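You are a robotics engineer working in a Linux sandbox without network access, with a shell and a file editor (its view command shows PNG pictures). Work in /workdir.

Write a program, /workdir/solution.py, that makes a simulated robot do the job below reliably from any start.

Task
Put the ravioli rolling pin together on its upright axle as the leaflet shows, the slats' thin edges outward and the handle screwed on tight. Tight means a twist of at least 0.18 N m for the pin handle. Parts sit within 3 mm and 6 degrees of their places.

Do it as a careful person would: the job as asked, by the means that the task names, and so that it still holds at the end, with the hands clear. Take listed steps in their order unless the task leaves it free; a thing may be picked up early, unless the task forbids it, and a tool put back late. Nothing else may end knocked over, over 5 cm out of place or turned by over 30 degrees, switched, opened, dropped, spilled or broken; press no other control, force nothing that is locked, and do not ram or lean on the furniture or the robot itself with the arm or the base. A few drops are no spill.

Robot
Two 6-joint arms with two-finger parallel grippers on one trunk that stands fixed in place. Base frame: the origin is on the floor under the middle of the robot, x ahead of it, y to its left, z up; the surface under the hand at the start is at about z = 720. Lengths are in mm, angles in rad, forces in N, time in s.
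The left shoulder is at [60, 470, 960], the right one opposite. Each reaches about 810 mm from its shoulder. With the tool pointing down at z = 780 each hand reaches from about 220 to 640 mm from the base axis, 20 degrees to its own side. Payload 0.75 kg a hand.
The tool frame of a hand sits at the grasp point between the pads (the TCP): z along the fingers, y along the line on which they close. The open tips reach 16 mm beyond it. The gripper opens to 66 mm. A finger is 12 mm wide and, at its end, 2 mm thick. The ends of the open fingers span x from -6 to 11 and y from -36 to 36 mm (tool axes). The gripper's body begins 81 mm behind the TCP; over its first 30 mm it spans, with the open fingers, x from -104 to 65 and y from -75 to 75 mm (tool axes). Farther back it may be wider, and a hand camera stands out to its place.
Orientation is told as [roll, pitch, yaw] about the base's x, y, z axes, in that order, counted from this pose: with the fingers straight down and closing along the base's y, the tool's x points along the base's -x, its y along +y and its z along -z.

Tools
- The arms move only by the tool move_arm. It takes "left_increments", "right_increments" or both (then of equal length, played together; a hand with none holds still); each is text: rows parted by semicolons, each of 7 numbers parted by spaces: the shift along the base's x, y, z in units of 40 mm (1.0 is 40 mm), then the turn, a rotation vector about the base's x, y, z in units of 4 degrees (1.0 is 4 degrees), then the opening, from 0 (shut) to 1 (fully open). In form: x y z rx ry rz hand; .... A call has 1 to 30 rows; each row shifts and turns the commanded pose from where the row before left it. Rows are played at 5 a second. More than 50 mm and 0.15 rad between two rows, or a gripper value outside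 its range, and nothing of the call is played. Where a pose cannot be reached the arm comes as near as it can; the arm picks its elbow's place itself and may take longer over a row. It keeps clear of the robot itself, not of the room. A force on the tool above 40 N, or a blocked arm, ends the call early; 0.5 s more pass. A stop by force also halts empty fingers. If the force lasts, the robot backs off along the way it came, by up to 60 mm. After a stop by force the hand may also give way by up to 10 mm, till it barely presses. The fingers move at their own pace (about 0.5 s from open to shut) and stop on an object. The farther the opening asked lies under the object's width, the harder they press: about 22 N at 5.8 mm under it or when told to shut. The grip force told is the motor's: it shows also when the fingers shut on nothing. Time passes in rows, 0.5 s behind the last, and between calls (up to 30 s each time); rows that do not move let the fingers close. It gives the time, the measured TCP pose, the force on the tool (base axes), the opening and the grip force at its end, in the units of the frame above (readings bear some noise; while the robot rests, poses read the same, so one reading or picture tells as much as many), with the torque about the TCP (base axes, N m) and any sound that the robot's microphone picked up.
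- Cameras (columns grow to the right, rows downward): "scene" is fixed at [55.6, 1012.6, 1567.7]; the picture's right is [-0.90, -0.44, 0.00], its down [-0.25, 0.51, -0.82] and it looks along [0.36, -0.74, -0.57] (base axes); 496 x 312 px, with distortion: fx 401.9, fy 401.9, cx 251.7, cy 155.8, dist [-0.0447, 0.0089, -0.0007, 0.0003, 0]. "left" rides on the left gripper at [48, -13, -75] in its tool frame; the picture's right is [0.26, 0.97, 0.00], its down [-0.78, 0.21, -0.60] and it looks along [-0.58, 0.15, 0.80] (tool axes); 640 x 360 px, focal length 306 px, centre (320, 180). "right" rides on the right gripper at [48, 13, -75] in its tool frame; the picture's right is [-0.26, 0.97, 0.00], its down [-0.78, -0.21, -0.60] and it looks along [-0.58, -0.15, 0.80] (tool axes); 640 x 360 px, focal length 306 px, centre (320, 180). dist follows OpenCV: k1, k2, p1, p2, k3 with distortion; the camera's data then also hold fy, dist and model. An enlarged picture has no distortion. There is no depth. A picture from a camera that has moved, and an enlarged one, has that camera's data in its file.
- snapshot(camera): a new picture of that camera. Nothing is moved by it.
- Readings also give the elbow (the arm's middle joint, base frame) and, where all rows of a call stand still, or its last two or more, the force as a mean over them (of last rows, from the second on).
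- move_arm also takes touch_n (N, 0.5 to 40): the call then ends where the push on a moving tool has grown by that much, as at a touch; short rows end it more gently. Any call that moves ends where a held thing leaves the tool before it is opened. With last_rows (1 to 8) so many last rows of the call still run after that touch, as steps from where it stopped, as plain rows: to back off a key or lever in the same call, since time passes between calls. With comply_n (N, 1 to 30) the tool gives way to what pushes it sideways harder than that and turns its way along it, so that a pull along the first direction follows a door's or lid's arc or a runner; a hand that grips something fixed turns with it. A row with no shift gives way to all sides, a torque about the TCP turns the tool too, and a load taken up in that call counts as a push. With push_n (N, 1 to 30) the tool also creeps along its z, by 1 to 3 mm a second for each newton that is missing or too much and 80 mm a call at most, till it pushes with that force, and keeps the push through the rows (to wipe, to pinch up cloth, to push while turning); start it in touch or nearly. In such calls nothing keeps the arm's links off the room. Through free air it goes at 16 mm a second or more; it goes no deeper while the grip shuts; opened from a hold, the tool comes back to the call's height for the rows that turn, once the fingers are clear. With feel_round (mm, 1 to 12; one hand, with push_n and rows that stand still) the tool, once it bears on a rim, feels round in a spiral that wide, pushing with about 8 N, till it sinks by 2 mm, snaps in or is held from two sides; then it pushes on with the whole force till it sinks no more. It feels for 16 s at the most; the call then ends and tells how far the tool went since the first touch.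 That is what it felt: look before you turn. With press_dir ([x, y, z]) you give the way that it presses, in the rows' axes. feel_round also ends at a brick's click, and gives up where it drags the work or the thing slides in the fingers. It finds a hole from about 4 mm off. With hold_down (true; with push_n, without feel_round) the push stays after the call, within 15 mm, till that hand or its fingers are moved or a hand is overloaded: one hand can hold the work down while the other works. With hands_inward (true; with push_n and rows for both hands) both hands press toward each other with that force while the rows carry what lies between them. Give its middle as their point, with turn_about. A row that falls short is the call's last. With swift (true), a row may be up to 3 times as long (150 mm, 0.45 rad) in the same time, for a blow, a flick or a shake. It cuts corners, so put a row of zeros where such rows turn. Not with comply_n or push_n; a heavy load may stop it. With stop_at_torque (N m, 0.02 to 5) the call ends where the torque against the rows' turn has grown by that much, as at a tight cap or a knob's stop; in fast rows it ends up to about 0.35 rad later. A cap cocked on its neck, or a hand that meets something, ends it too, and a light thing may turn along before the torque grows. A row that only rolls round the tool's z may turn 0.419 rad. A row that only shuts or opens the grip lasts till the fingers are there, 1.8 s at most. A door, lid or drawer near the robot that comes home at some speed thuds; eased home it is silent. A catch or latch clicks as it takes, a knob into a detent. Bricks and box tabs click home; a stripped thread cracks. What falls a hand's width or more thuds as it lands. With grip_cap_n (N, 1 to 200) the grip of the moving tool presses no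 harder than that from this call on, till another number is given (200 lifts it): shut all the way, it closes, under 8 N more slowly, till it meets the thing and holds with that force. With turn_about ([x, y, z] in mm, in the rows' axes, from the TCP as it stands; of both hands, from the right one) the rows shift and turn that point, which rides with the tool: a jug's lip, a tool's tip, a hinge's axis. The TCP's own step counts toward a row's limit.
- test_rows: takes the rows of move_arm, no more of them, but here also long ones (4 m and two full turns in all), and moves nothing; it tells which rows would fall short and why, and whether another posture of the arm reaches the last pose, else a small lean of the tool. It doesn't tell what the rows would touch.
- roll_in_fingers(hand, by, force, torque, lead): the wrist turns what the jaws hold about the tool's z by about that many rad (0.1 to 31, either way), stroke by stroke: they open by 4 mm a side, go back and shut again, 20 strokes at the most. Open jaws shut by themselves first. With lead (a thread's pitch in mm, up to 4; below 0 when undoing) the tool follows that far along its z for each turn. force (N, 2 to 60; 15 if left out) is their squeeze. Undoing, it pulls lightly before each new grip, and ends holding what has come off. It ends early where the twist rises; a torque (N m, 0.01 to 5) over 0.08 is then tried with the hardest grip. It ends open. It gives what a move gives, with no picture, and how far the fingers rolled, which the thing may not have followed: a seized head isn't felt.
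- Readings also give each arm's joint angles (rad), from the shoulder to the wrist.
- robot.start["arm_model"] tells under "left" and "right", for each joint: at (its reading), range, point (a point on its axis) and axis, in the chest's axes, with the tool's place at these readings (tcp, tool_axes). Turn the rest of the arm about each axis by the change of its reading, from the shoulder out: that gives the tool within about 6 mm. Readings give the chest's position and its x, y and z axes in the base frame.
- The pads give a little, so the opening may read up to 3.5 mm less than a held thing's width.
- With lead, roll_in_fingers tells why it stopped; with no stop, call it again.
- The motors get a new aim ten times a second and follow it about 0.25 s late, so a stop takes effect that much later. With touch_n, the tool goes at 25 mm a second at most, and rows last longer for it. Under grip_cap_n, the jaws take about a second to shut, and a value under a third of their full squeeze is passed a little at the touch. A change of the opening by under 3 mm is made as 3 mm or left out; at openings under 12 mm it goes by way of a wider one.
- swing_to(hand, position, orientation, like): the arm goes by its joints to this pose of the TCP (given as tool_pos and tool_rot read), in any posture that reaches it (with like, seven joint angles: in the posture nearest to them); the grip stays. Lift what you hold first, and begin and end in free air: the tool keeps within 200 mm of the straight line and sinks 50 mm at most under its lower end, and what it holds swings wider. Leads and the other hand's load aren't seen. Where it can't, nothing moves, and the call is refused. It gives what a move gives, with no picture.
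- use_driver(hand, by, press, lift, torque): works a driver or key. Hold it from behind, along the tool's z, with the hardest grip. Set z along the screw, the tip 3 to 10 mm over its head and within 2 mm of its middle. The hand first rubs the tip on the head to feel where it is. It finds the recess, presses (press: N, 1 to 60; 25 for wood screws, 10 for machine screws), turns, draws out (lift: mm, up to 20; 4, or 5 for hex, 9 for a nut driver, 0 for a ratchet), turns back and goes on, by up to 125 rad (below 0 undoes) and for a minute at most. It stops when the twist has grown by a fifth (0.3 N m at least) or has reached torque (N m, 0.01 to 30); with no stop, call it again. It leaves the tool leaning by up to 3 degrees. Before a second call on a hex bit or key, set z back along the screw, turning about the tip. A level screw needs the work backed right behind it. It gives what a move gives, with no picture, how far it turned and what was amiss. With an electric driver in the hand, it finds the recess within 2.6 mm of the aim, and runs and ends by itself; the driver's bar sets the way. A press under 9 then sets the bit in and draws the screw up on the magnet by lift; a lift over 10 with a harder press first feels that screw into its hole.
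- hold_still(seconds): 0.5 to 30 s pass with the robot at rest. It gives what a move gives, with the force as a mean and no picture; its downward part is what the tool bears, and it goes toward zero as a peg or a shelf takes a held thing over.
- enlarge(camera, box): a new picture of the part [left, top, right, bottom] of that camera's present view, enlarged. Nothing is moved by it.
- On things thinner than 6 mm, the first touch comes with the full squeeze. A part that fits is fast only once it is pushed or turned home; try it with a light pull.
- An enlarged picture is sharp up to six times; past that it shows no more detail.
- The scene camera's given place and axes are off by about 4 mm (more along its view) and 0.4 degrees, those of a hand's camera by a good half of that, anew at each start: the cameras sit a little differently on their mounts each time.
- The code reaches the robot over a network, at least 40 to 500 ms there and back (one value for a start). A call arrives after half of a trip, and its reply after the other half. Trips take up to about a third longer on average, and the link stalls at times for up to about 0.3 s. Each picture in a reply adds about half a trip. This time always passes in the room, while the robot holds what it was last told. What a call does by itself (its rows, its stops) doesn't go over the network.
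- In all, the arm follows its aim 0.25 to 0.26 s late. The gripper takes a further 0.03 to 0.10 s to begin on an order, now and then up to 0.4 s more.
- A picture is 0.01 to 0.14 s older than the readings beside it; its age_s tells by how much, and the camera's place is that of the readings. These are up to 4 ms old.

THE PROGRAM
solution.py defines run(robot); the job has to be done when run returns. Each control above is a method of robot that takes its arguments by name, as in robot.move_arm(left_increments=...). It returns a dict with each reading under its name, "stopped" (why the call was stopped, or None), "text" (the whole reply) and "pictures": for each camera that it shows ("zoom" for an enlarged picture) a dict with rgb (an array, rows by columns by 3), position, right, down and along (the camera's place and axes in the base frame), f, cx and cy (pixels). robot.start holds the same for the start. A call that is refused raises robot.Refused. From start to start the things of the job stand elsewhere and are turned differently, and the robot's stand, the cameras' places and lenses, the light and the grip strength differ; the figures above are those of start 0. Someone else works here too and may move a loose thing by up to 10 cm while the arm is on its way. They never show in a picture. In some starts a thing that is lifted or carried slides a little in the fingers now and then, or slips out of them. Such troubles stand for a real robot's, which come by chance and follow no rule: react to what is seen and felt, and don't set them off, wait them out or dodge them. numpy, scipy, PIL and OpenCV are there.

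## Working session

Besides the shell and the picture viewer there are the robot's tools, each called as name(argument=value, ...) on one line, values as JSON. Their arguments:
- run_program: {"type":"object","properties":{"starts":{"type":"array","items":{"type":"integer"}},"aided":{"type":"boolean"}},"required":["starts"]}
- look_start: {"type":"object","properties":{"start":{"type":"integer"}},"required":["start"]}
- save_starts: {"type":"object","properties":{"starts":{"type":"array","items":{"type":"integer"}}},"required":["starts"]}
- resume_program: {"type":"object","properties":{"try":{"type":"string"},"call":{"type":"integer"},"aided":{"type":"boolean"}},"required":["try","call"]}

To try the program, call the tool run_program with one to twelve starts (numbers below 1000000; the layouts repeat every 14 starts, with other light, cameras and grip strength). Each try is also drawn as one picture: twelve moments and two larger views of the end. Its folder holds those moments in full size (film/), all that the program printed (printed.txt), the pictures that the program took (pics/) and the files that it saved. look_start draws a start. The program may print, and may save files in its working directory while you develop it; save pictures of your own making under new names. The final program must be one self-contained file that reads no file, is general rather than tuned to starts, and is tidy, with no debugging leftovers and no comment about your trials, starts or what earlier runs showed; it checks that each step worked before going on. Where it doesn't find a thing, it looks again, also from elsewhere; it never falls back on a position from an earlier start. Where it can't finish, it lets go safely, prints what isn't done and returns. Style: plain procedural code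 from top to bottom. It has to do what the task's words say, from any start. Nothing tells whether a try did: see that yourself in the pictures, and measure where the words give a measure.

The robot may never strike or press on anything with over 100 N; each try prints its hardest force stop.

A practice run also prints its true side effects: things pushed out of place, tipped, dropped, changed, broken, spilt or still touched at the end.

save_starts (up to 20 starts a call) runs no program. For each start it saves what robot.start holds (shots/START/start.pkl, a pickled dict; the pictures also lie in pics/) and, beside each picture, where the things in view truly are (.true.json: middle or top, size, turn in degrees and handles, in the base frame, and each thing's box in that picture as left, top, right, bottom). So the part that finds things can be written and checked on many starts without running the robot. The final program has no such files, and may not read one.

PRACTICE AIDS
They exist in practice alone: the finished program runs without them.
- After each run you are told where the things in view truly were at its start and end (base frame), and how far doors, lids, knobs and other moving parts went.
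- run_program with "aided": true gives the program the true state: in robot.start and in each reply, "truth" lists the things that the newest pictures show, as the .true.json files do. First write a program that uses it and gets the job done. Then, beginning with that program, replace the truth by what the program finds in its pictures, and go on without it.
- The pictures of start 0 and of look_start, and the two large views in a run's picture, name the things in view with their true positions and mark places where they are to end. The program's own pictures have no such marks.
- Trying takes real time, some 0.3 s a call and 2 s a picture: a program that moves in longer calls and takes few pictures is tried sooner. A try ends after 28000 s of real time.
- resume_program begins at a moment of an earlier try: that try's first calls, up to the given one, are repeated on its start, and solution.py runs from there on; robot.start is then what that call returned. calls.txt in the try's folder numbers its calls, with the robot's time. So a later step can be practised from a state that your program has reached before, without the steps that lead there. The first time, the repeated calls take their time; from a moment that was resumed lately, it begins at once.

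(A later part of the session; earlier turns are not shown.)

```bash
cd /workdir && cat dev/p4_arm.py dev/p5_map.py
```

```text
# ---------------------------------------------------------------- the arms' geometry

HANDS = ("left", "right")
UPPER_ARM, FOREARM, WRIST = np.array([60.0, 0.0, 300.0]), 300.0, 199.6
TABLE = 720.0
OPEN = 66.0
ARMS = {}


def forward(hand, joints):
    """Tool poses, and elbows, for joint angles (... x 6)."""
    q, mirror = np.moveaxis(np.asarray(joints, float), -1, 0), ARMS[hand]["mirror"]
    axes = turn(2, mirror * q[0]) @ turn(1, q[1])
    elbow = ARMS[hand]["shoulder"] + axes @ UPPER_ARM
    axes = axes @ turn(1, q[2])
    wrist = elbow + FOREARM * axes[..., 2]
    axes = axes @ turn(2, mirror * q[3]) @ turn(1, q[4]) @ turn(2, mirror * q[5])
    tools = np.zeros(axes.shape[:-2] + (4, 4))
    tools[..., :3, :3], tools[..., :3, 3], tools[..., 3, 3] = axes, wrist + WRIST * axes[..., 2], 1
    return tools, elbow


def postures(hand, tool):
    """Both sets of joint angles that give a tool pose, whatever the joints' limits; none out of reach."""
    mirror, upper = ARMS[hand]["mirror"], np.linalg.norm(UPPER_ARM)
    wrist = tool[:3, 3] - WRIST * tool[:3, 2] - ARMS[hand]["shoulder"]
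    cosine = (wrist @ wrist - upper ** 2 - FOREARM ** 2) / (2 * upper * FOREARM)
    if abs(cosine) >= 1:
        return []
    bend, crank, waist = np.arccos(cosine), np.arctan2(UPPER_ARM[0], UPPER_ARM[2]), np.arctan2(wrist[1], wrist[0])
    raised = np.arctan2(np.hypot(*wrist[:2]), wrist[2]) - np.arctan2(FOREARM * np.sin(bend), upper + FOREARM * cosine)
    rest = (turn(2, waist) @ turn(1, raised + bend)).T @ tool[:3, :3]
    return [np.array([mirror * waist, raised - crank, bend + crank,
                      mirror * np.arctan2(side * rest[1, 2], side * rest[0, 2]),
                      side * np.arccos(np.clip(rest[2, 2], -1, 1)),
                      mirror * np.arctan2(side * rest[2, 1], -side * rest[2, 0])]) for side in (1, -1)]


def nearest_posture(hand, tool, like):
    """The joint angles for a tool pose that follow on from like; None out of reach."""
    options = [like + (q - like + np.pi) % (2 * np.pi) - np.pi for q in postures(hand, tool)]
    return min(options, key=lambda q: abs(q - like).sum(), default=None)


def joint_room(hand, joints):
    """How far the joints are from their limits and from a stretched elbow."""
    limits = ARMS[hand]["limits"]
    return np.minimum(np.minimum(joints - limits[:, 0], limits[:, 1] - joints).min(axis=-1), joints[..., 2] - 0.35)


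def joint_slopes(hand, joints):
    """The nudge of the tool for each joint's turn: 6 x 6."""
    tool = forward(hand, joints)[0]
    return np.array([offset(tool, other) for other in forward(hand, joints + 1e-5 * np.eye(6))[0]]).T / 1e-5


# ---------------------------------------------------------------- keeping clear of things

# Balls (x, y, z, radius) in the tool's axes; a finger's y counts from its pad.
FINGER_BALLS = np.array([(-1, 1, 15, 1), (3.5, 1, 15, 1), (8, 1, 15, 1), (-2, 2, 10.5, 1.7), (8, 2, 10.5, 1.7),
                         (-3.3, 3.5, 4, 2.6), (8.4, 3.5, 4, 2.6), (-5, 5.8, -4, 4), (8, 5.8, -4, 4), (-7, 8.6, -14, 5.7),
                         (8.5, 8.6, -14, 5.7), (-9, 12, -26, 8), (8, 12, -26, 8), (-12, 16, -40, 11), (9, 16, -40, 11),
                         (-13, 20, -58, 13), (20, 20, -56, 13), (0, 20, -72, 14)])
BODY_BALLS = np.array([(x, y, -96, 17) for x in (-12, 12) for y in (-60, -36, -12, 12, 36, 60)]
                      + [(-83, y, -108, 26) for y in (-10, 10)] + [(-45, 0, -125, 18), (35, 0, -100, 14)]
                      + [(53, y, -82, 12) for y in (-14, 14)] + [(0, 0, z, 36) for z in (-130, -165, -200)], float)

# Upright rounded blocks (half x, half y, rounding, bottom, top) in a thing's own axes.
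BLOCKS = {
    "disc": [(0, 0, 29, -4, 4)],
    "collar": [(0, 0, 29, -4, 4)],
    "sleeve": [(0, 0, 14, -20, 20)],
    "handle": [(0, 0, 15, -40, 40)],
    "slat": [(7, 5.5, 0, -76, 76)],
    "holder": [(50, 50, 0, 0, 55)],
    "axle": [(0, 0, 50, 0, 8), (0, 0, 29, 0, 96), (7, 7, 0, 0, 254), (0, 0, 4, 0, 270)],
}


def block_distance(points, block):
    half_x, half_y, rounding, bottom, top = block
    aside = np.hypot(np.maximum(abs(points[..., 0]) - half_x, 0), np.maximum(abs(points[..., 1]) - half_y, 0)) - rounding
    beyond = np.maximum(bottom - points[..., 2], points[..., 2] - top)
    return np.where((aside > 0) & (beyond > 0), np.hypot(aside, beyond), np.maximum(aside, beyond))


def hand_balls(gap):
    fingers = FINGER_BALLS + [0, gap / 2, 0, 0]
    return np.vstack([fingers, fingers * [1, -1, 1, 1], BODY_BALLS])


def arm_balls(hand, joints, balls):
    """Centres (... x n x 3) and radii of the balls that ride on the tool and of the arm's links."""
    tools, elbow = forward(hand, joints)
    riding = balls[:, :3] @ np.swapaxes(tools[..., :3, :3], -1, -2) + tools[..., None, :3, 3]
    wrist = tools[..., :3, 3] - WRIST * tools[..., :3, 2]
    links = [wrist + share * (elbow - wrist) for share in np.linspace(0.12, 1, 7)]
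    return np.concatenate([riding, np.stack(links, axis=-2)], axis=-2), np.r_[balls[:, 3], np.full(7, 38.0)]


def room_distance(points):
    """Distance to the table, the robot's platform and bases, and the leaning leaflet and wall."""
    x, y, z = np.moveaxis(points, -1, 0)
    platform = np.hypot(np.maximum(x - 185, 0), np.maximum(z - 838, 0))
    bases = [block_distance(points - arm["shoulder"], (0, 0, 75, -130, 40)) for arm in ARMS.values()]
    leaflet = np.minimum(np.maximum(0.8 * (715 - x) + 0.6 * (z - TABLE), z - 1000), 900 - x)
    return np.minimum.reduce([z - TABLE, platform, leaflet, *bases])

# ---------------------------------------------------------------- where everything truly is
#
# One Kalman filter holds each arm's errors (joint offsets, a part of them that changes with the
# posture, and the camera's mount) and the pose of each thing. A thing's frame is in the base's
# axes, or in the tool's while a hand holds it.

THINGS = []
LOST = []
FILTER = {}
OFFSET_DOUBT = np.array([15, 18, 18, 35, 25, 50]) * 1e-3
POSTURE_DOUBT = np.array([5, 5, 5, 5, 5, 7]) * 1e-3
HOLDER_SOCKETS = fourfold([(28, 28)])


def doubts(shift, angle):
    return np.diag(np.r_[np.broadcast_to(shift, 3), np.broadcast_to(angle, 3)] ** 2)


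def adjoint(frame):
    """Turns a nudge of a frame into the same motion in the axes that the frame stands in."""
    result = np.kron(np.eye(2), frame[:3, :3])
    result[:3, 3:] = np.cross(frame[:3, 3], frame[:3, :3].T).T
    return result


def read_tool(reply, hand):
    return pose(reply[hand + "_tool_pos"], Rotation.from_euler("xyz", reply[hand + "_tool_rot"]).as_matrix() @ TOOL_DOWN)


def set_up_arms(start):
    for number, hand in enumerate(HANDS):
        model = start["arm_model"][hand]
        ARMS[hand] = {
            "shoulder": np.add(model["point"][1], start["chest position"]), "mirror": np.sign(model["axis"][0][2]),
            "limits": np.delete(model["range"], 2, axis=0), "joints": np.delete(model["at"], 2), "command": None,
            "learnt": np.zeros((2, 6)), "read": read_tool(start, hand), "gap": start[hand + "_finger_gap"], "opening": OPEN,
            "mount": inverse(read_tool(start, hand)) @ prepare(start["pictures"][hand])["read"],
            "at": 18 * number, "grey": 0.0, "table": np.ones(3)}


def clear_map():
    THINGS.clear()
    FILTER["cov"] = np.diag(np.tile(np.r_[OFFSET_DOUBT, POSTURE_DOUBT, [2.5] * 3, [0.004] * 3], 2) ** 2)
    for arm in ARMS.values():
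        arm["errors"] = np.zeros(18)


def doubt_arm(hand):
    """Trust an arm's errors less, as after a long move."""
    span = np.arange(6, 12) + ARMS[hand]["at"]
    FILTER["cov"][span, span] += POSTURE_DOUBT ** 2


def note_joints(hand, joints):
    """Take in new joint readings: the farther a joint went, the less its error is known."""
    arm, cov = ARMS[hand], FILTER["cov"]
    travel = abs(joints - arm["joints"])
    kept, span = np.exp(-travel / 2), np.arange(6, 12) + arm["at"]
    cov[span] *= kept[:, None]
    cov[:, span] *= kept
    cov[span, span] += (1 - kept ** 2) * POSTURE_DOUBT ** 2 + np.minimum(travel, 5e-4) ** 2
    arm["errors"][6:12] *= kept
    arm["joints"] = joints


def take_in(reply):
    """Note a reply's finger gaps, forces and joint angles; the tool's pose sharpens the coarse angles."""
    weights = 1 / np.repeat([0.3, 0.001], 3)
    for hand, arm in ARMS.items():
        tool = read_tool(reply, hand)
        arm.update(gap=reply[hand + "_finger_gap"], force=reply[hand + "_force"], torque=reply[hand + "_ft_torque"])
        if np.linalg.norm(offset(arm["read"], tool) * weights) > 0.7:
            joints = np.delete(reply[hand + "_joint angles"], 2)
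            slopes = joint_slopes(hand, joints) * weights[:, None]
            miss = offset(forward(hand, joints)[0], tool) * weights
            note_joints(hand, joints + np.linalg.solve(slopes.T @ slopes + np.eye(6) / 6e-4 ** 2, slopes.T @ miss))
            arm["read"] = tool


def joint_errors(hand):
    return ARMS[hand]["errors"][:6] + ARMS[hand]["errors"][6:12]


def true_joints(hand):
    return ARMS[hand]["joints"] + joint_errors(hand)


def tool_pose(hand):
    return forward(hand, true_joints(hand))[0]


def camera_in_tool(hand):
    return nudge(ARMS[hand]["mount"], ARMS[hand]["errors"][12:])


def camera_pose(hand):
    return tool_pose(hand) @ camera_in_tool(hand)


def thing_pose(thing):
    return tool_pose(thing["hand"]) @ thing["frame"] if thing["hand"] else thing["frame"]


def tool_motion(hand):
    """How the tool moves (base axes) with each entry of the filter; nothing for no hand."""
    motion = np.zeros((6, len(FILTER["cov"])))
    if hand:
        at = ARMS[hand]["at"]
        motion[:, at:at + 12] = np.tile(adjoint(tool_pose(hand)) @ joint_slopes(hand, true_joints(hand)), 2)
    return motion


def camera_motion(hand):
    motion = tool_motion(hand)
    motion[:, ARMS[hand]["at"] + 12:ARMS[hand]["at"] + 18] = adjoint(camera_pose(hand))
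    return motion


def thing_motion(thing):
    motion = tool_motion(thing["hand"])
    if "at" in thing:
        motion[:, thing["at"]:thing["at"] + 6] = adjoint(thing_pose(thing))
    return motion


def seen_from(hand, thing):
    """A thing's pose in a hand camera's axes, and how it is nudged by the filter's entries."""
    frame = thing_pose(thing)
    return inverse(camera_pose(hand)) @ frame, adjoint(inverse(frame)) @ (thing_motion(thing) - camera_motion(hand))


def fuse(hand, thing, fit):
    """Correct the filter by a shape that was fitted to a picture of this hand's camera."""
    sight = inverse(fit["frame"])[:3, 3]
    floor = doubts(0.03 + 3e-4 * np.linalg.norm(sight), 0.004)
    floor[:3, :3] += np.outer(sight, sight) * 0.004 ** 2
    soften = np.linalg.inv(np.eye(6) + fit["information"] @ floor)
    information, pull, cov = soften @ fit["information"], soften @ fit["pull"], FILTER["cov"]
    done = np.zeros(len(cov))
    for _ in range(3):
        frame, slopes = seen_from(hand, thing)
        gain = cov @ slopes.T @ np.linalg.inv(np.eye(6) + information @ slopes @ cov @ slopes.T)
        step = gain @ (information @ (offset(frame, fit["frame"]) + slopes @ done) + pull) - done
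        for arm in ARMS.values():
            arm["errors"] += step[arm["at"]:arm["at"] + 18]
        for other in THINGS:
            other["frame"] = nudge(other["frame"], step[other["at"]:other["at"] + 6])
        done += step
    cov = cov - gain @ information @ slopes @ cov
    FILTER["cov"] = (cov + cov.T) / 2


def put(thing, frame, doubt, hand=None, follows=None):
    """Set a thing's pose (base axes) and its holder; follows is the motion that it shares."""
    if "at" not in thing:
        thing["at"] = len(FILTER["cov"])
        FILTER["cov"] = np.pad(FILTER["cov"], (0, 6))
    THINGS[:] = [other for other in THINGS if other is not thing] + [thing]
    cov, span = FILTER["cov"], slice(thing["at"], thing["at"] + 6)
    slopes = np.zeros((6, len(cov)))
    if follows is not None:
        slopes[:, :follows.shape[1]] = adjoint(inverse(frame)) @ (follows - tool_motion(hand)[:, :follows.shape[1]])
    shared, own = slopes @ cov, slopes @ cov @ slopes.T + doubt
    cov[span], cov[:, span] = shared, shared.T
    cov[span, span] = own
    thing.update(hand=hand, frame=inverse(tool_pose(hand)) @ frame if hand else frame, missed=0)


def loosen(thing, doubt):
    FILTER["cov"][thing["at"]:thing["at"] + 6, thing["at"]:thing["at"] + 6] += doubt


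def jostle(things, frame, doubt, angle=0.0):
    """Things have moved as one: turned about a frame's z by an angle, and by a nudge of it with that covariance."""
    motion, cov = frame @ pose(axes=turn(2, angle)) @ inverse(frame), FILTER["cov"]
    slopes = np.zeros((len(cov), 6))
    for thing in things:
        span, after = slice(thing["at"], thing["at"] + 6), motion @ thing["frame"]
        change = adjoint(inverse(after) @ thing["frame"])
        cov[span] = change @ cov[span]
        cov[:, span] = cov[:, span] @ change.T
        thing["frame"], slopes[span] = after, adjoint(inverse(after) @ frame)
    cov += slopes @ doubt @ slopes.T


def forget(thing):
    """Give a thing up, and note where the search for it should begin."""
    LOST.append(np.clip(thing_pose(thing)[:2, 3], [260, -550], [640, 550]))
    THINGS[:] = [other for other in THINGS if other is not thing]
    thing["state"] = "lost"


def things_of(kind, *states):
    return [thing for thing in THINGS if kind in (None, thing["kind"]) and (not states or thing["state"] in states)]


def holder_and_slats():
    return things_of("holder") + things_of("slat", "stored")


def axle_pose():
    return things_of("axle")[0]["frame"]


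def pin_moved(doubt, angle=0.0):
    """The pin spins freely in its stand and its parts have some play: note a turn, known to within doubt."""
    jostle(things_of("axle") + things_of(None, "placed"), axle_pose(), doubts(0.15, [0.0015, 0.0015, doubt]), angle)
    for thing in things_of(None, "placed"):
        loosen(thing, doubts([0.1, 0.1, 0.03], [0.002, 0.002, 0.01]))


def table_doubt(frame, shift, angle):
    """The covariance of a thing that rests on the table: it may slide and turn about the vertical."""
    back = np.kron(np.eye(2), frame[:3, :3].T)
    return back @ doubts([shift, shift, 0.3], [0.004, 0.004, angle]) @ back.T


# ---------------------------------------------------------------- looking

WANTED = {"axle": 1, "holder": 1, "disc": 4, "collar": 1, "sleeve": 3, "handle": 1, "slat": 4}
DARK, FURNITURE = ("collar", "handle"), ("axle", "holder")
LYING = turn(1, np.pi / 2)
# Ways to rest on the table: kind, height, axes, and the turn after which it looks the same.
RESTS = [("axle", 0, np.eye(3), np.pi / 2), ("holder", 0, np.eye(3), np.pi / 2), ("disc", 4, np.eye(3), np.pi / 2),
         ("collar", 4, np.eye(3), 0), ("handle", 13.9, turn(1, np.radians(91.5)), 2 * np.pi), ("sleeve", 20, np.eye(3), 0),
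         ("sleeve", 14, LYING, np.pi), ("handle", 40, np.eye(3), 0), ("slat", 3.6, LYING @ turn(2, np.radians(76)), 2 * np.pi)]


def blockers_for(hand, thing=None):
    """The shapes that may hide a thing from a hand's camera, with their poses in its axes."""
    camera = inverse(camera_pose(hand))
    result = [(FINGERS[side], camera @ nudge(tool_pose(other), [0, side * ARMS[other]["gap"] / 2, 0, 0, 0, 0]))
              for other in HANDS for side in (1, -1)]
    return result + [(SHAPES[other["kind"]], camera @ thing_pose(other)) for other in THINGS if other is not thing]


def silhouette(view, shape, frame, grow=0):
    mask = np.zeros(view["level"].shape, np.uint8)
    corners = carry(frame, shape["faces"][:, :3])
    for triangle in np.round(project(view, corners[corners[..., 2].min(axis=1) > 3]).clip(-2e4, 2e4)).astype(np.int32):
        cv2.fillConvexPoly(mask, triangle, 1)
    return cv2.dilate(mask, np.ones((2 * grow + 1, 2 * grow + 1), np.uint8)) > 0


def table_points(hand, view, pixels, height=0):
    """Where the rays through pixels meet the level that lies so high over the table."""
    camera = camera_pose(hand)
    rays = np.insert((pixels - view["centre"]) / view["f"], 2, 1, axis=-1) @ camera[:3, :3].T
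    return camera[:3, 3] + rays * ((TABLE + height - camera[2, 3]) / np.minimum(rays[..., 2:], -1e-3))


def on_table(points):
    return (points[..., 0] > 195) & (points[..., 0] < 730) & (abs(points[..., 1]) < 640)


def all_pixels(view):
    return np.stack(np.meshgrid(np.arange(view["size"][0]), np.arange(view["size"][1])), axis=-1)


def take_picture(robot, hand, point=None, radius=0):
    """A hand camera's whole view, or enlarged so that a ball round a point fills it."""
    arm = ARMS[hand]
    if point is None:
        view = prepare(robot.snapshot(camera=hand)["pictures"][hand])
        bare = on_table(table_points(hand, view, all_pixels(view))) & (view["level"] > 0.25)
        if bare.mean() > 0.15:
            arm["grey"] = np.percentile(view["warmth"][bare], 40)
            arm["table"] = np.median(view["rgb"][bare & (abs(view["warmth"] - arm["grey"]) < 0.03)], axis=0)
    else:
        lens = prepare(robot.start["pictures"][hand])
        centre = carry(inverse(camera_pose(hand)), point)
        half = np.clip(lens["f"] * radius / max(centre[2], 1) / lens["size"][1], 1 / 12, 1 / 2) * lens["size"]
        middle = np.clip(project(lens, centre), half, lens["size"] - half)
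        box = np.round(np.r_[middle - half, middle + half]).astype(int)
        view = prepare(robot.enlarge(camera=hand, box=box.tolist())["pictures"]["zoom"])
    view["grey"] = arm["grey"]
    return view


def expected(hand, thing):
    """A thing's pose in a hand camera's axes, its covariance, and by how many mm its place is in doubt."""
    guess, slopes = seen_from(hand, thing)
    spread = slopes @ FILTER["cov"] @ slopes.T + doubts(0.15, 0.004)
    return guess, spread, np.sqrt(np.linalg.eigvalsh(spread[:3, :3]).max())


def wood_mask(hand, view, kind):
    """Which pixels have the colour of a kind of thing: light wood, dark red wood or either."""
    red, green, blue = np.moveaxis(view["rgb"] / ARMS[hand]["table"] * ARMS[hand]["table"].mean(), -1, 0)
    wood = ((red - blue) / (red + green + blue + 0.12) > 0.06) & (red > green)
    return wood if kind in FURNITURE else wood & ((green - blue > 0.42 * (red - blue)) != (kind in DARK))


def open_pixels(view, blockers):
    return ~np.any([silhouette(view, *blocker, 2) for blocker in blockers], axis=0)


def beyond_doubt(view, shape, fit, colour, free):
    """Whether a fit shows most of a shape, with nearly all its edges and in its colour."""
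    inside = silhouette(view, shape, fit["frame"])
    cut = inside[[0, -1]].sum() + inside[:, [0, -1]].sum() > 0.6 * np.sqrt(inside.sum())
    return (not cut and fit["share"] > 0.68 and fit["count"] > 0.6 * len(outline(view, shape, fit["frame"])[0])
            and colour[inside & free].sum() > 0.6 * (inside & free).sum())


def observe(hand, view, thing, least=0.48):
    """Fit a thing to a view and take that in. True if found, False if missing, None where the view can't tell.

    At least that share of its edges must show. A last try trusts the map less, and asks for more of them.
    """
    shape, blockers, trusted = SHAPES[thing["kind"]], blockers_for(hand, thing), FILTER["cov"].copy()
    vague = expected(hand, thing)[2] > 9 and not thing["hand"]
    for last in (False, False, True):
        if last:
            doubt_arm(hand)
            loosen(thing, table_doubt(thing["frame"], 4, 0.1) * (thing["state"] == "loose"))
        guess, spread, _ = expected(hand, thing)
        fit = fit_shape(view, shape, guess, spread, blockers)
        if fit is None:
            break
        miss = offset(guess, fit["frame"])
        if fit["share"] > (0.68 if last else least) and miss @ np.linalg.solve(spread, miss) < 40:
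            if not vague or beyond_doubt(view, shape, fit, wood_mask(hand, view, thing["kind"]), open_pixels(view, blockers[:4])):
                fuse(hand, thing, fit)
                thing["missed"] = 0
                return True
    FILTER["cov"] = trusted
    if fit is None or vague:
        return None
    thing["missed"] += 2 if fit["share"] < 0.2 and fit["count"] > 120 else 1
    return False


def try_turns(hand, view, thing, angles):
    """Fit an upright thing to a view as if it were turned by each of these angles: shares and turns found, the best first."""
    (guess, spread, _), blockers = expected(hand, thing), blockers_for(hand, thing)
    fits, upward = [], np.sign(thing["frame"][2, 2])
    for angle in angles:
        spin = pose(axes=turn(2, upward * angle))
        fit = fit_shape(view, SHAPES[thing["kind"]], guess @ spin, adjoint(spin).T @ spread @ adjoint(spin), blockers)
        fits.append((max(fit["share"], 0.01), angle + upward * offset(guess @ spin, fit["frame"])[5]) if fit else (0, angle))
    return sorted(fits, reverse=True)


def observe_fingers(hand, view):
    """Find the open fingers' ends, which tells how the camera sits on the gripper."""
    shape = joined(*[moved(FINGER_ENDS[side], pose([0, side * ARMS[hand]["gap"] / 2, 0])) for side in (1, -1)])
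    shape["edges"] = shape["edges"][shape["edges"][:, :2, 2].max(axis=1) > 0]
    fingers = {"hand": hand, "frame": np.eye(4)}
    guess, slopes = seen_from(hand, fingers)
    dark = dict(view, warmth=0.4 * (np.median(view["level"]) * 1.3 - view["level"]), grey=0)
    fit = fit_shape(dark, shape, guess, slopes @ FILTER["cov"] @ slopes.T + doubts(0.1, 0.001))
    if fit and fit["share"] > 0.5:
        fuse(hand, fingers, fit)


def seeds(hand, view, colour, blob, shape, height, axes, period):
    """Poses on the table near a blob at which a shape's silhouette matches a colour mask best."""
    camera, found = inverse(camera_pose(hand)), []
    middle = (shape["edges"][:, 0].min(axis=0) + shape["edges"][:, 0].max(axis=0)) / 2
    place = table_points(hand, view, np.argwhere(blob).mean(axis=0)[::-1], height + 0.5 * middle[2])
    for yaw in np.arange(0, period - 1e-6, np.pi / 8) if period else [0.0]:
        frame = pose([place[0], place[1], TABLE + height], turn(2, yaw) @ axes)
        pixel = project(view, carry(camera, frame[:3, 3]))
        centred = dict(view, centre=view["centre"] + view["size"] // 2 - pixel)
        inside = silhouette(centred, shape, camera @ frame)
        band = silhouette(centred, shape, camera @ frame, 3) & ~inside
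        if not 0 < inside.sum() < 3 * blob.sum():
            continue
        kernel = (inside / inside.sum() - 0.6 * band / max(band.sum(), 1)).astype(np.float32)
        scores = cv2.filter2D(colour.astype(np.float32), -1, kernel, borderType=cv2.BORDER_CONSTANT)
        scores *= cv2.dilate(blob.astype(np.uint8), np.ones((15, 15), np.uint8))
        best = np.array(np.unravel_index(scores.argmax(), scores.shape))[::-1]
        found.append((scores.max(), pose(table_points(hand, view, best, height), frame[:3, :3])))
    found.sort(key=lambda entry: -entry[0])
    return [frame for score, frame in found[:4] if score > 0.35 and on_table(frame[:3, 3])]


def best_newcomer(hand, view, kind, height, axes, period):
    """The best fit of a thing, resting in this way, to what a view shows and the map lacks; None for none."""
    shape, blockers, options = SHAPES[kind], blockers_for(hand), []
    colour, free = wood_mask(hand, view, kind), open_pixels(view, blockers)
    unknown = colour & free & on_table(table_points(hand, view, all_pixels(view)))
    count, labels, stats, _ = cv2.connectedComponentsWithStats(
        cv2.morphologyEx(unknown.astype(np.uint8), cv2.MORPH_CLOSE, np.ones((3, 3), np.uint8)))
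    known = [expected(hand, thing) for thing in things_of(kind, "loose")]
    for label in [label for label in range(1, count) if stats[label, cv2.CC_STAT_AREA] > 60]:
        for frame in seeds(hand, view, colour & free, labels == label, shape, height, axes, period):
            guess, spread, _ = expected(hand, {"hand": None, "frame": frame})
            fit = fit_shape(view, shape, guess, spread + table_doubt(frame, 10 if kind in FURNITURE else 4, 0.2 if period else 0.01), blockers)
            if (fit and beyond_doubt(view, shape, fit, colour, free)
                    and all(np.linalg.norm((fit["frame"] - other)[:3, 3]) > 15 + 3 * doubt for other, _, doubt in known)):
                options.append(fit)
    return max(options, key=lambda fit: fit["share"], default=None)


def suppose_slats(holder):
    """Put a slat on the map in each of the holder's sockets that has none; a close look has to confirm it."""
    for x, y in HOLDER_SOCKETS:
        frame = holder["frame"] @ pose([x, y, 84])
        if all(np.linalg.norm((slat["frame"] - frame)[:3, 3]) > 20 for slat in things_of("slat", "stored")):
            put({"kind": "slat", "state": "stored", "facing": False}, frame, doubts([0.8, 0.8, 0.4], [0.012, 0.012, 0.05]),
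                follows=thing_motion(holder))


def discover(hand, view):
    """Add the things that a view shows on the table and that are not known yet."""
    for kind, height, axes, period in RESTS:
        while len(things_of(kind)) < WANTED[kind] and (kind != "slat" or things_of("holder")):
            fit = best_newcomer(hand, view, kind, height, axes, period)
            if fit is None:
                break
            seen = camera_pose(hand) @ fit["frame"]
            frame = pose([*seen[:2, 3], TABLE + height], turn(2, yaw_of(seen[:3, :3] @ axes.T)) @ axes)
            thing = {"kind": kind, "state": "fixed" if kind in FURNITURE else "loose"}
            put(thing, frame, table_doubt(frame, 60, 0.3 if period else 0.01))
            fuse(hand, thing, fit)
            if kind == "holder":
                suppose_slats(thing)


def observe_all(hand, view):
    """Check every known thing against a view, the nearest to its middle first."""
    camera = inverse(camera_pose(hand))
    for thing in sorted(THINGS, key=lambda thing: -unit(carry(camera, thing_pose(thing)[:3, 3]))[2]):
        if thing.get("facing", True):
            observe(hand, view, thing)
```

```bash
cd /workdir && cat dev/p6_move.py dev/p7_look.py
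```

```text
# ---------------------------------------------------------------- moving the arms

LOAD_BALLS = {
    "disc": np.c_[circle(24, 12), np.zeros(12), np.full(12, 6)],
    "collar": np.c_[circle(24, 12), np.zeros(12), np.full(12, 6)],
    "sleeve": np.array([(0, 0, z, 16) for z in (-8, 8)], float),
    "handle": np.array([(0, 0, z, 16) for z in (-28, -10, 10, 28)], float),
    "slat": np.array([(0, 0, z, 9) for z in range(-70, 71, 14)], float),
}
WIDTHS = {"disc": 58, "collar": 58, "sleeve": 28, "handle": 26, "slat": 14}
JOINT_SCATTER = np.array([1.3, 1.8, 3.5, 4, 3.5, 4]) * 1e-3


class Trouble(Exception):
    """A step did not go as it should."""


def other_hand(hand):
    return HANDS[1 - HANDS.index(hand)]


def load_of(hand):
    return next((thing for thing in THINGS if thing["hand"] == hand), None)


def clearance(hand, joints, gap=None, ignore=(), loaded=False):
    """How far a hand, its arm and, if loaded, what it holds keep from everything, at true joint angles.

    The other arm also counts along the way that it is about to take with its load.
    """
    balls, load, other = hand_balls(ARMS[hand]["gap"] if gap is None else gap), load_of(hand), other_hand(hand)
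    if loaded and load:
        riding = LOAD_BALLS[load["kind"]]
        balls = np.vstack([balls, np.c_[carry(load["frame"], riding[:, :3]), riding[:, 3]]])
    centres, radii = arm_balls(hand, joints, balls)
    distance = room_distance(centres)
    for kind, top in (("axle", AXLE_TOP), ("holder", SLAT_TOPS)):
        if not things_of(kind):
            distance = np.minimum(distance, centres[..., 2] - TABLE - top)
    for thing in THINGS:
        if thing is not load and not any(thing is spared for spared in ignore):
            inside = carry(inverse(thing_pose(thing)), centres)
            distance = np.minimum.reduce([distance] + [block_distance(inside, block) - 2 for block in BLOCKS[thing["kind"]]])
    for posture in [true_joints(other), *(load_of(other) or {}).get("way", ())]:
        theirs, sizes = arm_balls(other, posture, hand_balls(ARMS[other]["gap"]))
        squares = (centres ** 2).sum(axis=-1)[..., None] + (theirs ** 2).sum(axis=-1) - 2 * centres @ theirs.T
        distance = np.minimum(distance, (np.sqrt(np.maximum(squares, 0)) - sizes).min(axis=-1) - 15)
    slack = np.where(radii > 10, 4, 0)
    return (distance - radii - slack).min(axis=-1)


def leads(hand, joints):
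    """How far the command must lie from these joint angles to move each joint down (row 0) or up (row 1).

    Gravity makes the soft joints sag, and friction holds them until the command is some way ahead.
    """
    heights = forward(hand, np.vstack([joints, joints + 1e-4 * np.eye(6)]))[0][:, 2] @ [0, 0, -110, 1]
    levers = (heights[1:] - heights[0]) / 1e-4
    sag = levers * np.array([0, 4.6, 2.6, 10, 7, 0]) * 1e-5
    play = np.array([5.5, 1, 6, 4, 3, 4]) * 1e-3 + abs(levers) * np.array([0, 2.2, 0, 0, 0, 0]) * 1e-5
    return np.array([sag - play, sag + play]) + ARMS[hand]["learnt"]


def commands_along(hand, path):
    """Commands that take the joints along a path of true angles."""
    arm, commands = ARMS[hand], []
    place, went = arm["joints"], np.zeros(6)
    lead = np.zeros(6) if arm["command"] is None else arm["command"] - place
    for joints in np.asarray(path) - joint_errors(hand):
        moving = abs(joints - place) > 4e-4
        went = np.where(moving, np.sign(joints - place), went)
        lead = np.where(moving, np.where(went > 0, *leads(hand, joints)[::-1]), lead)
        place = np.where(moving, joints, place)
        commands.append(place + lead)
    return np.array(commands)


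def finish_move(reply, hand, command):
    """Take in a move's reply, and see that it ran to its end and that the hand still has its load."""
    arm, load = ARMS[hand], load_of(hand)
    take_in(reply)
    arm["command"] = None if reply["stopped"] else command
    if load and arm["gap"] < 0.45 * WIDTHS[load["kind"]]:
        forget(load)
        raise Trouble("the %s slipped out of the fingers" % load["kind"])
    if reply["stopped"]:
        raise Trouble("the %s arm was stopped: %s" % (hand, reply["stopped"]))


def swing(robot, hand, joints):
    """Go to true joint angles by the joints; in two halves where the robot finds no way."""
    command = commands_along(hand, [joints])[0]
    tool = forward(hand, command)[0]
    try:
        reply = robot.swing_to(hand=hand, position=tool[:3, 3].tolist(), like=np.insert(command, 2, 0).tolist(),
                               orientation=Rotation.from_matrix(tool[:3, :3] @ TOOL_DOWN).as_euler("xyz").tolist())
    except robot.Refused as refusal:
        if abs(joints - true_joints(hand)).max() < 0.1:
            raise Trouble("the %s arm can't go on: %s" % (hand, refusal))
        swing(robot, hand, (joints + true_joints(hand)) / 2)
        return swing(robot, hand, joints)
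    finish_move(reply, hand, command)


def plan_path(hand, goal, widening):
    """Joint angles to pass on a free way to the goal, or None. Away from its ends the way gets wider, by so many mm a rad.

    Two trees of ways grow from the ends, toward the smallest detours first, till they meet.
    """
    start, weights = true_joints(hand), [1, 1, 1, 0.5, 0.5, 0.3]
    ends = np.array([start, goal])
    margins = clearance(hand, ends, loaded=True) - 3

    def spare(path):
        wanted = (margins + widening * abs((path[:, None] - ends) * weights).max(axis=2)).min(axis=1)
        return clearance(hand, path, loaded=True) - np.minimum(wanted, 20)

    def toward(first, last):
        path = np.linspace(first, last, int(abs((last - first) * weights).max() / 0.025) + 3)
        blocked = np.flatnonzero(spare(path[1:]) <= 0)
        return path[int(0.8 * blocked[0])] if len(blocked) else last

    if toward(start, goal) is goal:
        return [goal]
    vias = start + (goal - start) * DICE.uniform(-0.2, 1.2, (900, 1)).clip(0, 1)
    vias += DICE.uniform(0.05, 0.7, (900, 1)) * (DICE.normal(size=(900, 6)) * [0.4, 0.4, 0.5, 0.6, 0.6, 0.6] - [0, 0.6, 0, 0, 0, 0])
    vias = vias[(joint_room(hand, vias) > 0.05) & (abs(vias[:, 4]) < 1.7) & (spare(vias) > 10)]
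    trees = [[start]], [[goal]]
    for number, via in enumerate(sorted(vias, key=lambda via: np.linalg.norm(via - ends, axis=1).sum())):
        for tree in trees[::(-1) ** number]:
            way = min(tree, key=lambda way: np.linalg.norm((way[-1] - via) * weights))
            via = toward(way[-1], via)
            tree.append(way + [via])
        if trees[0][-1][-1] is trees[1][-1][-1]:
            way, path = trees[0][-1] + trees[1][-1][-2::-1], []
            while len(way) > 1:
                way = way[max(k for k in range(1, len(way)) if k == 1 or toward(way[0], way[k]) is way[k]):]
                path.append(way[0])
            return path
    return None


def try_travel(robot, hand, goal):
    """Go to true joint angles on a way that keeps clear of everything; tells whether there was one."""
    path = plan_path(hand, goal, 60) or plan_path(hand, goal, 0) or []
    for joints in path:
        start = true_joints(hand)
        for share in np.linspace(0, 1, int(abs(joints - start).max() / 0.9) + 2)[1:]:
            swing(robot, hand, start + share * (joints - start))
    return bool(path)


def travel(robot, hand, goal):
    if not try_travel(robot, hand, goal):
        raise Trouble("no free way for the %s arm" % hand)


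def follow(hand, joints, tools):
    """The joint angles along tool poses, going on from these, as far as the arm can follow."""
    path = []
    for tool in tools:
        ahead = nearest_posture(hand, tool, joints)
        if ahead is None or joint_room(hand, ahead) < 0.03 or abs(ahead - joints).max() > 0.5:
            break
        joints = ahead
        path.append(joints)
    return np.array(path).reshape(-1, 6)


def straight(start, goal, step):
    """Tool poses on a straight line, at most a step apart."""
    way = offset(start, goal)
    count = int(max(np.linalg.norm(way[:3]), 250 * np.linalg.norm(way[3:])) / step) + 1
    return [nudge(start, share * way) for share in np.r_[0.3 / count, np.linspace(0, 1, count + 1)[1:]]]


def steps_between(hand, commands):
    """The tool's shifts and turns (base axes) from each command to the next."""
    tools = forward(hand, commands)[0]
    turns = Rotation.from_matrix(tools[1:, :3, :3] @ tools[:-1, :3, :3].transpose(0, 2, 1)).as_rotvec()
    return np.diff(tools[:, :3, 3], axis=0), turns


def play(robot, hand, commands, openings=None):
    """Send joint commands as rows, split where they are too long; the fingers' opening stays unless it is given for each."""
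    arm = ARMS[hand]
    way = np.vstack([arm["command"], commands])
    shifts, turns = steps_between(hand, way)
    counts = np.maximum(np.linalg.norm(shifts, axis=1) / 40, np.linalg.norm(turns, axis=1) / 0.14).astype(int) + 1
    commands = np.vstack([np.linspace(last, ahead, count + 1)[1:] for last, ahead, count in zip(way, way[1:], counts)])
    openings = np.repeat(np.broadcast_to(arm["opening"] if openings is None else openings, len(counts)), counts)
    for first in range(0, len(commands), 30):
        batch = slice(first, first + 30)
        shifts, turns = steps_between(hand, np.vstack([arm["command"], commands[batch]]))
        rows = np.c_[shifts / 40, np.degrees(turns) / 4, openings[batch] / OPEN]
        try:
            reply = robot.move_arm(**{hand + "_increments": "; ".join(" ".join("%.5f" % value for value in row) for row in rows)})
        except robot.Refused as refusal:
            raise Trouble("the %s arm can't go on: %s" % (hand, refusal))
        arm["opening"] = openings[batch][-1]
        finish_move(reply, hand, commands[batch][-1])


def take_command(robot, hand):
    """After a stop the commanded pose is not known: set it anew."""
    if ARMS[hand]["command"] is None:
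        swing(robot, hand, true_joints(hand))


def trace(robot, hand, tools):
    """Lead the tool through true poses."""
    take_command(robot, hand)
    path = follow(hand, true_joints(hand), tools)
    if len(path) < len(tools):
        raise Trouble("the %s arm can't reach" % hand)
    commands = commands_along(hand, path)
    play(robot, hand, np.vstack([commands, commands[-1]]))


def glide(robot, hand, goal, step=10):
    trace(robot, hand, straight(tool_pose(hand), goal, step))


def misses(hand, goal, point, upward):
    """How far a point of the tool is from its goal, and how each joint moves it.

    Height counts by the share upward, and a turn over a lever of 30 mm.
    """
    tool, weights = tool_pose(hand), np.array([1, 1, upward, 30, 30, 30])
    place = carry(tool, point)
    miss = np.r_[carry(goal, point) - place, Rotation.from_matrix(goal[:3, :3] @ tool[:3, :3].T).as_rotvec()]
    return miss * weights, adjoint(shifted(tool, -place)) @ joint_slopes(hand, true_joints(hand)) * weights[:, None]


def distance_to(hand, goal, point, upward):
    return np.linalg.norm(misses(hand, goal, point, upward)[0])


def inch(robot, hand, goal, point, upward, rows=2):
    """A small move by as few joints as pays, for each joint that moves stops a little off.

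    Gives each joint's way and how far it fell short.
    """
    take_command(robot, hand)
    arm, options = ARMS[hand], []
    miss, slopes = misses(hand, goal, point, upward)
    for used in list(itertools.product((0, 1), repeat=6))[1:]:
        part = slopes * used
        step = np.linalg.solve(part.T @ part + 15 ** 2 * np.eye(6), part.T @ miss)
        options.append((((miss - part @ step) ** 2).sum() + 0.6 * ((part * JOINT_SCATTER) ** 2).sum(), step))
    step = min(options, key=lambda option: option[0])[1]
    target = arm["joints"] + step
    down, up = leads(hand, target)
    creeping = np.arange(6) < 2
    resting = np.where(creeping, target + (down + up) / 2, arm["command"])
    pushing = np.where(step == 0, resting, target + np.where(step > 0, up, down))
    ramp = pushing - np.linspace(1, 0, rows + 1)[1:, None] * step
    play(robot, hand, np.vstack([ramp, pushing, np.where(creeping, resting, pushing)]))
    return np.sign(step), target - arm["joints"]


def settle(robot, hand, goal, within, point, upward=1.0):
    """Bring a point of the tool to its goal in free air; what each move misses teaches the joints' leads."""
    arm = ARMS[hand]
    if distance_to(hand, goal, point, 1) > 8:
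        glide(robot, hand, goal)
    for _ in range(10):
        if distance_to(hand, goal, point, upward) < within:
            break
        way, short = inch(robot, hand, goal, point, upward)
        shares = np.where([way < 0, way > 0], 0.6, 0.2) * abs(way)
        arm["learnt"] = np.clip(0.93 * arm["learnt"] + shares * short, -0.009, 0.009)


def set_fingers(robot, hand, opening):
    take_command(robot, hand)
    play(robot, hand, np.tile(ARMS[hand]["command"], (2, 1)), opening)


def relax(robot, hand):
    """Stop pressing: command the place where the arm is."""
    take_command(robot, hand)
    joints = ARMS[hand]["joints"]
    play(robot, hand, np.tile(joints + leads(hand, joints).mean(axis=0), (2, 1)))

# ---------------------------------------------------------------- finding the parts

PARKED = np.array([0.0, -0.5, 1.5, 0.0, 1.4, 0.0])
SURVEY = [("left", (480, 200), -0.5), ("right", (480, -120), 0.5), ("left", (420, 420), 0.2), ("right", (400, -260), -0.2),
          ("left", (380, 120), -1.2), ("right", (400, 0), 1.2), ("left", (620, 330), 0.0), ("right", (620, -150), 0.3),
          ("left", (300, 330), 2.5), ("right", (300, -150), -2.5), ("left", (640, 120), -0.6), ("left", (560, 540), 0.5),
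          ("right", (580, -400), -0.3), ("left", (300, 560), 1.5), ("right", (300, -480), -1.5), ("right", (660, 40), 0.9)]


def park(robot, hand):
    if abs(true_joints(hand) - PARKED).max() > 0.1:
        travel(robot, hand, PARKED)


def sight_is_free(eye, point, spare=25):
    ray = point + np.linspace(spare, np.linalg.norm(eye - point), 25)[:, None] * unit(eye - point)
    return all(block_distance(carry(inverse(thing_pose(thing)), ray), block).min() > 3
               for thing in THINGS for block in BLOCKS[thing["kind"]])


def go_to_see(robot, hand, point, distance, heading, tilt, spare=25):
    """Bring a hand's camera to look at a point, as nearly as can be toward a heading, tilted from straight down.

    Empty fingers are opened, for shut ones hide much of the picture.
    """
    options, mount = [], inverse(camera_in_tool(hand))
    wanted = tool_axes(heading, tilt, False)[:, 2]
    for spread in np.linspace(0, 0.9, 900):
        along = unit(wanted + spread * DICE.normal(size=3))
        axes = tool_axes(np.arctan2(along[1], along[0]), np.arccos(-along[2]), False) @ turn(2, DICE.uniform(-np.pi, np.pi))
        eye = point - distance * (1 + 0.4 * abs(spread * DICE.normal())) * along
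        for joints in postures(hand, pose(eye, axes) @ mount):
            if joint_room(hand, joints) > 0.1 and 0.2 < abs(joints[4]) < 1.7:
                cost = 5 * np.linalg.norm(along - wanted) + 2 * np.linalg.norm(eye - point) / distance
                options.append((cost + 0.25 * np.linalg.norm(joints - true_joints(hand)), joints, eye))
    gap = None if load_of(hand) else OPEN
    good = (joints for _, joints, eye in sorted(options, key=lambda option: option[0])
            if clearance(hand, joints, gap, loaded=True) > 22 and sight_is_free(eye, point, spare))
    if not any(try_travel(robot, hand, joints) for joints in itertools.islice(good, 4)):
        raise Trouble("the %s camera can't get a view" % hand)
    if gap and ARMS[hand]["opening"] < OPEN:
        set_fingers(robot, hand, OPEN)


def look(robot, hand):
    """Check all things in a hand camera's view, give up those that are gone, and find those not known."""
    view = take_picture(robot, hand)
    observe_all(hand, view)
    for thing in [thing for thing in THINGS if thing["missed"] > 1 and thing["state"] == "loose"]:
        forget(thing)
    discover(hand, view)
    return view


def look_closely(robot, hand, point, radius, things):
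    """Fit some things to an enlarged picture of a ball round a point; tells of each whether it was found."""
    view = take_picture(robot, hand, point, radius)
    return [observe(hand, view, thing) for thing in things]


def give_up_place(thing):
    """A thing is not where it was: forget it. The holder and the slats in it go together."""
    for gone in [thing] if thing["state"] == "loose" else holder_and_slats():
        forget(gone)
    raise Trouble("the %s is not where it was" % thing["kind"])


def find_facing(view, slat):
    """Tell from a close view of a slat's top whether it is there, and which way its thin edge faces."""
    fits = try_turns("left", view, slat, QUARTERS)
    say("facing", np.round(np.array(fits) * 100).ravel())
    if fits[0][0] > 0.55 and fits[0][0] > 1.15 * fits[1][0]:
        jostle([slat], slat["frame"], doubts(0, 0), fits[0][1])
        slat["facing"] = bool(observe("left", view, slat))
    elif 0 < fits[0][0] < 0.4:
        slat["missed"] += 1


def read_holder(robot):
    """Find out which of the holder's sockets hold a slat, and how each faces."""
    for heading in (-1.2, -0.3, -2.0):
        unknown = [slat for slat in things_of("slat", "stored") if not slat["facing"]]
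        if not unknown:
            break
        holder = things_of("holder")[0]
        go_to_see(robot, "left", carry(holder["frame"], [0, 0, 160]), 160, heading, 0.3, 60)
        look(robot, "left")
        if holder["missed"]:
            give_up_place(holder)
        for slat in unknown:
            find_facing(take_picture(robot, "left", carry(slat["frame"], [0, 0, 73]), 15), slat)
            if slat["missed"] > 1:
                forget(slat)


def missing_kinds():
    return [kind for kind, count in WANTED.items() if len(things_of(kind)) < count]


def look_over(robot, hand, place, heading, distance):
    """Look down at a place on the table, if the hand's camera can get there."""
    if not load_of(other_hand(hand)) and np.hypot(*(tool_pose(other_hand(hand))[:2, 3] - place)) < 350:
        park(robot, other_hand(hand))
    try:
        go_to_see(robot, hand, np.r_[place, TABLE + 30], distance, heading, 0.45, 150)
    except Trouble:
        return
    look(robot, hand)


def survey(robot, least=0):
    """Look over the table until everything is found: where things were lost, then from at least so many other places."""
    near = [(HANDS[int(place[1] < 0)], place, heading) for heading in (0.0, 1.0, -1.0) for place in LOST]
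    for number, (hand, place, heading) in enumerate(near + SURVEY):
        if number >= least and not missing_kinds():
            break
        look_over(robot, hand, place, heading, 400 if number < 6 or not things_of("axle") else 300)
    LOST.clear()
```

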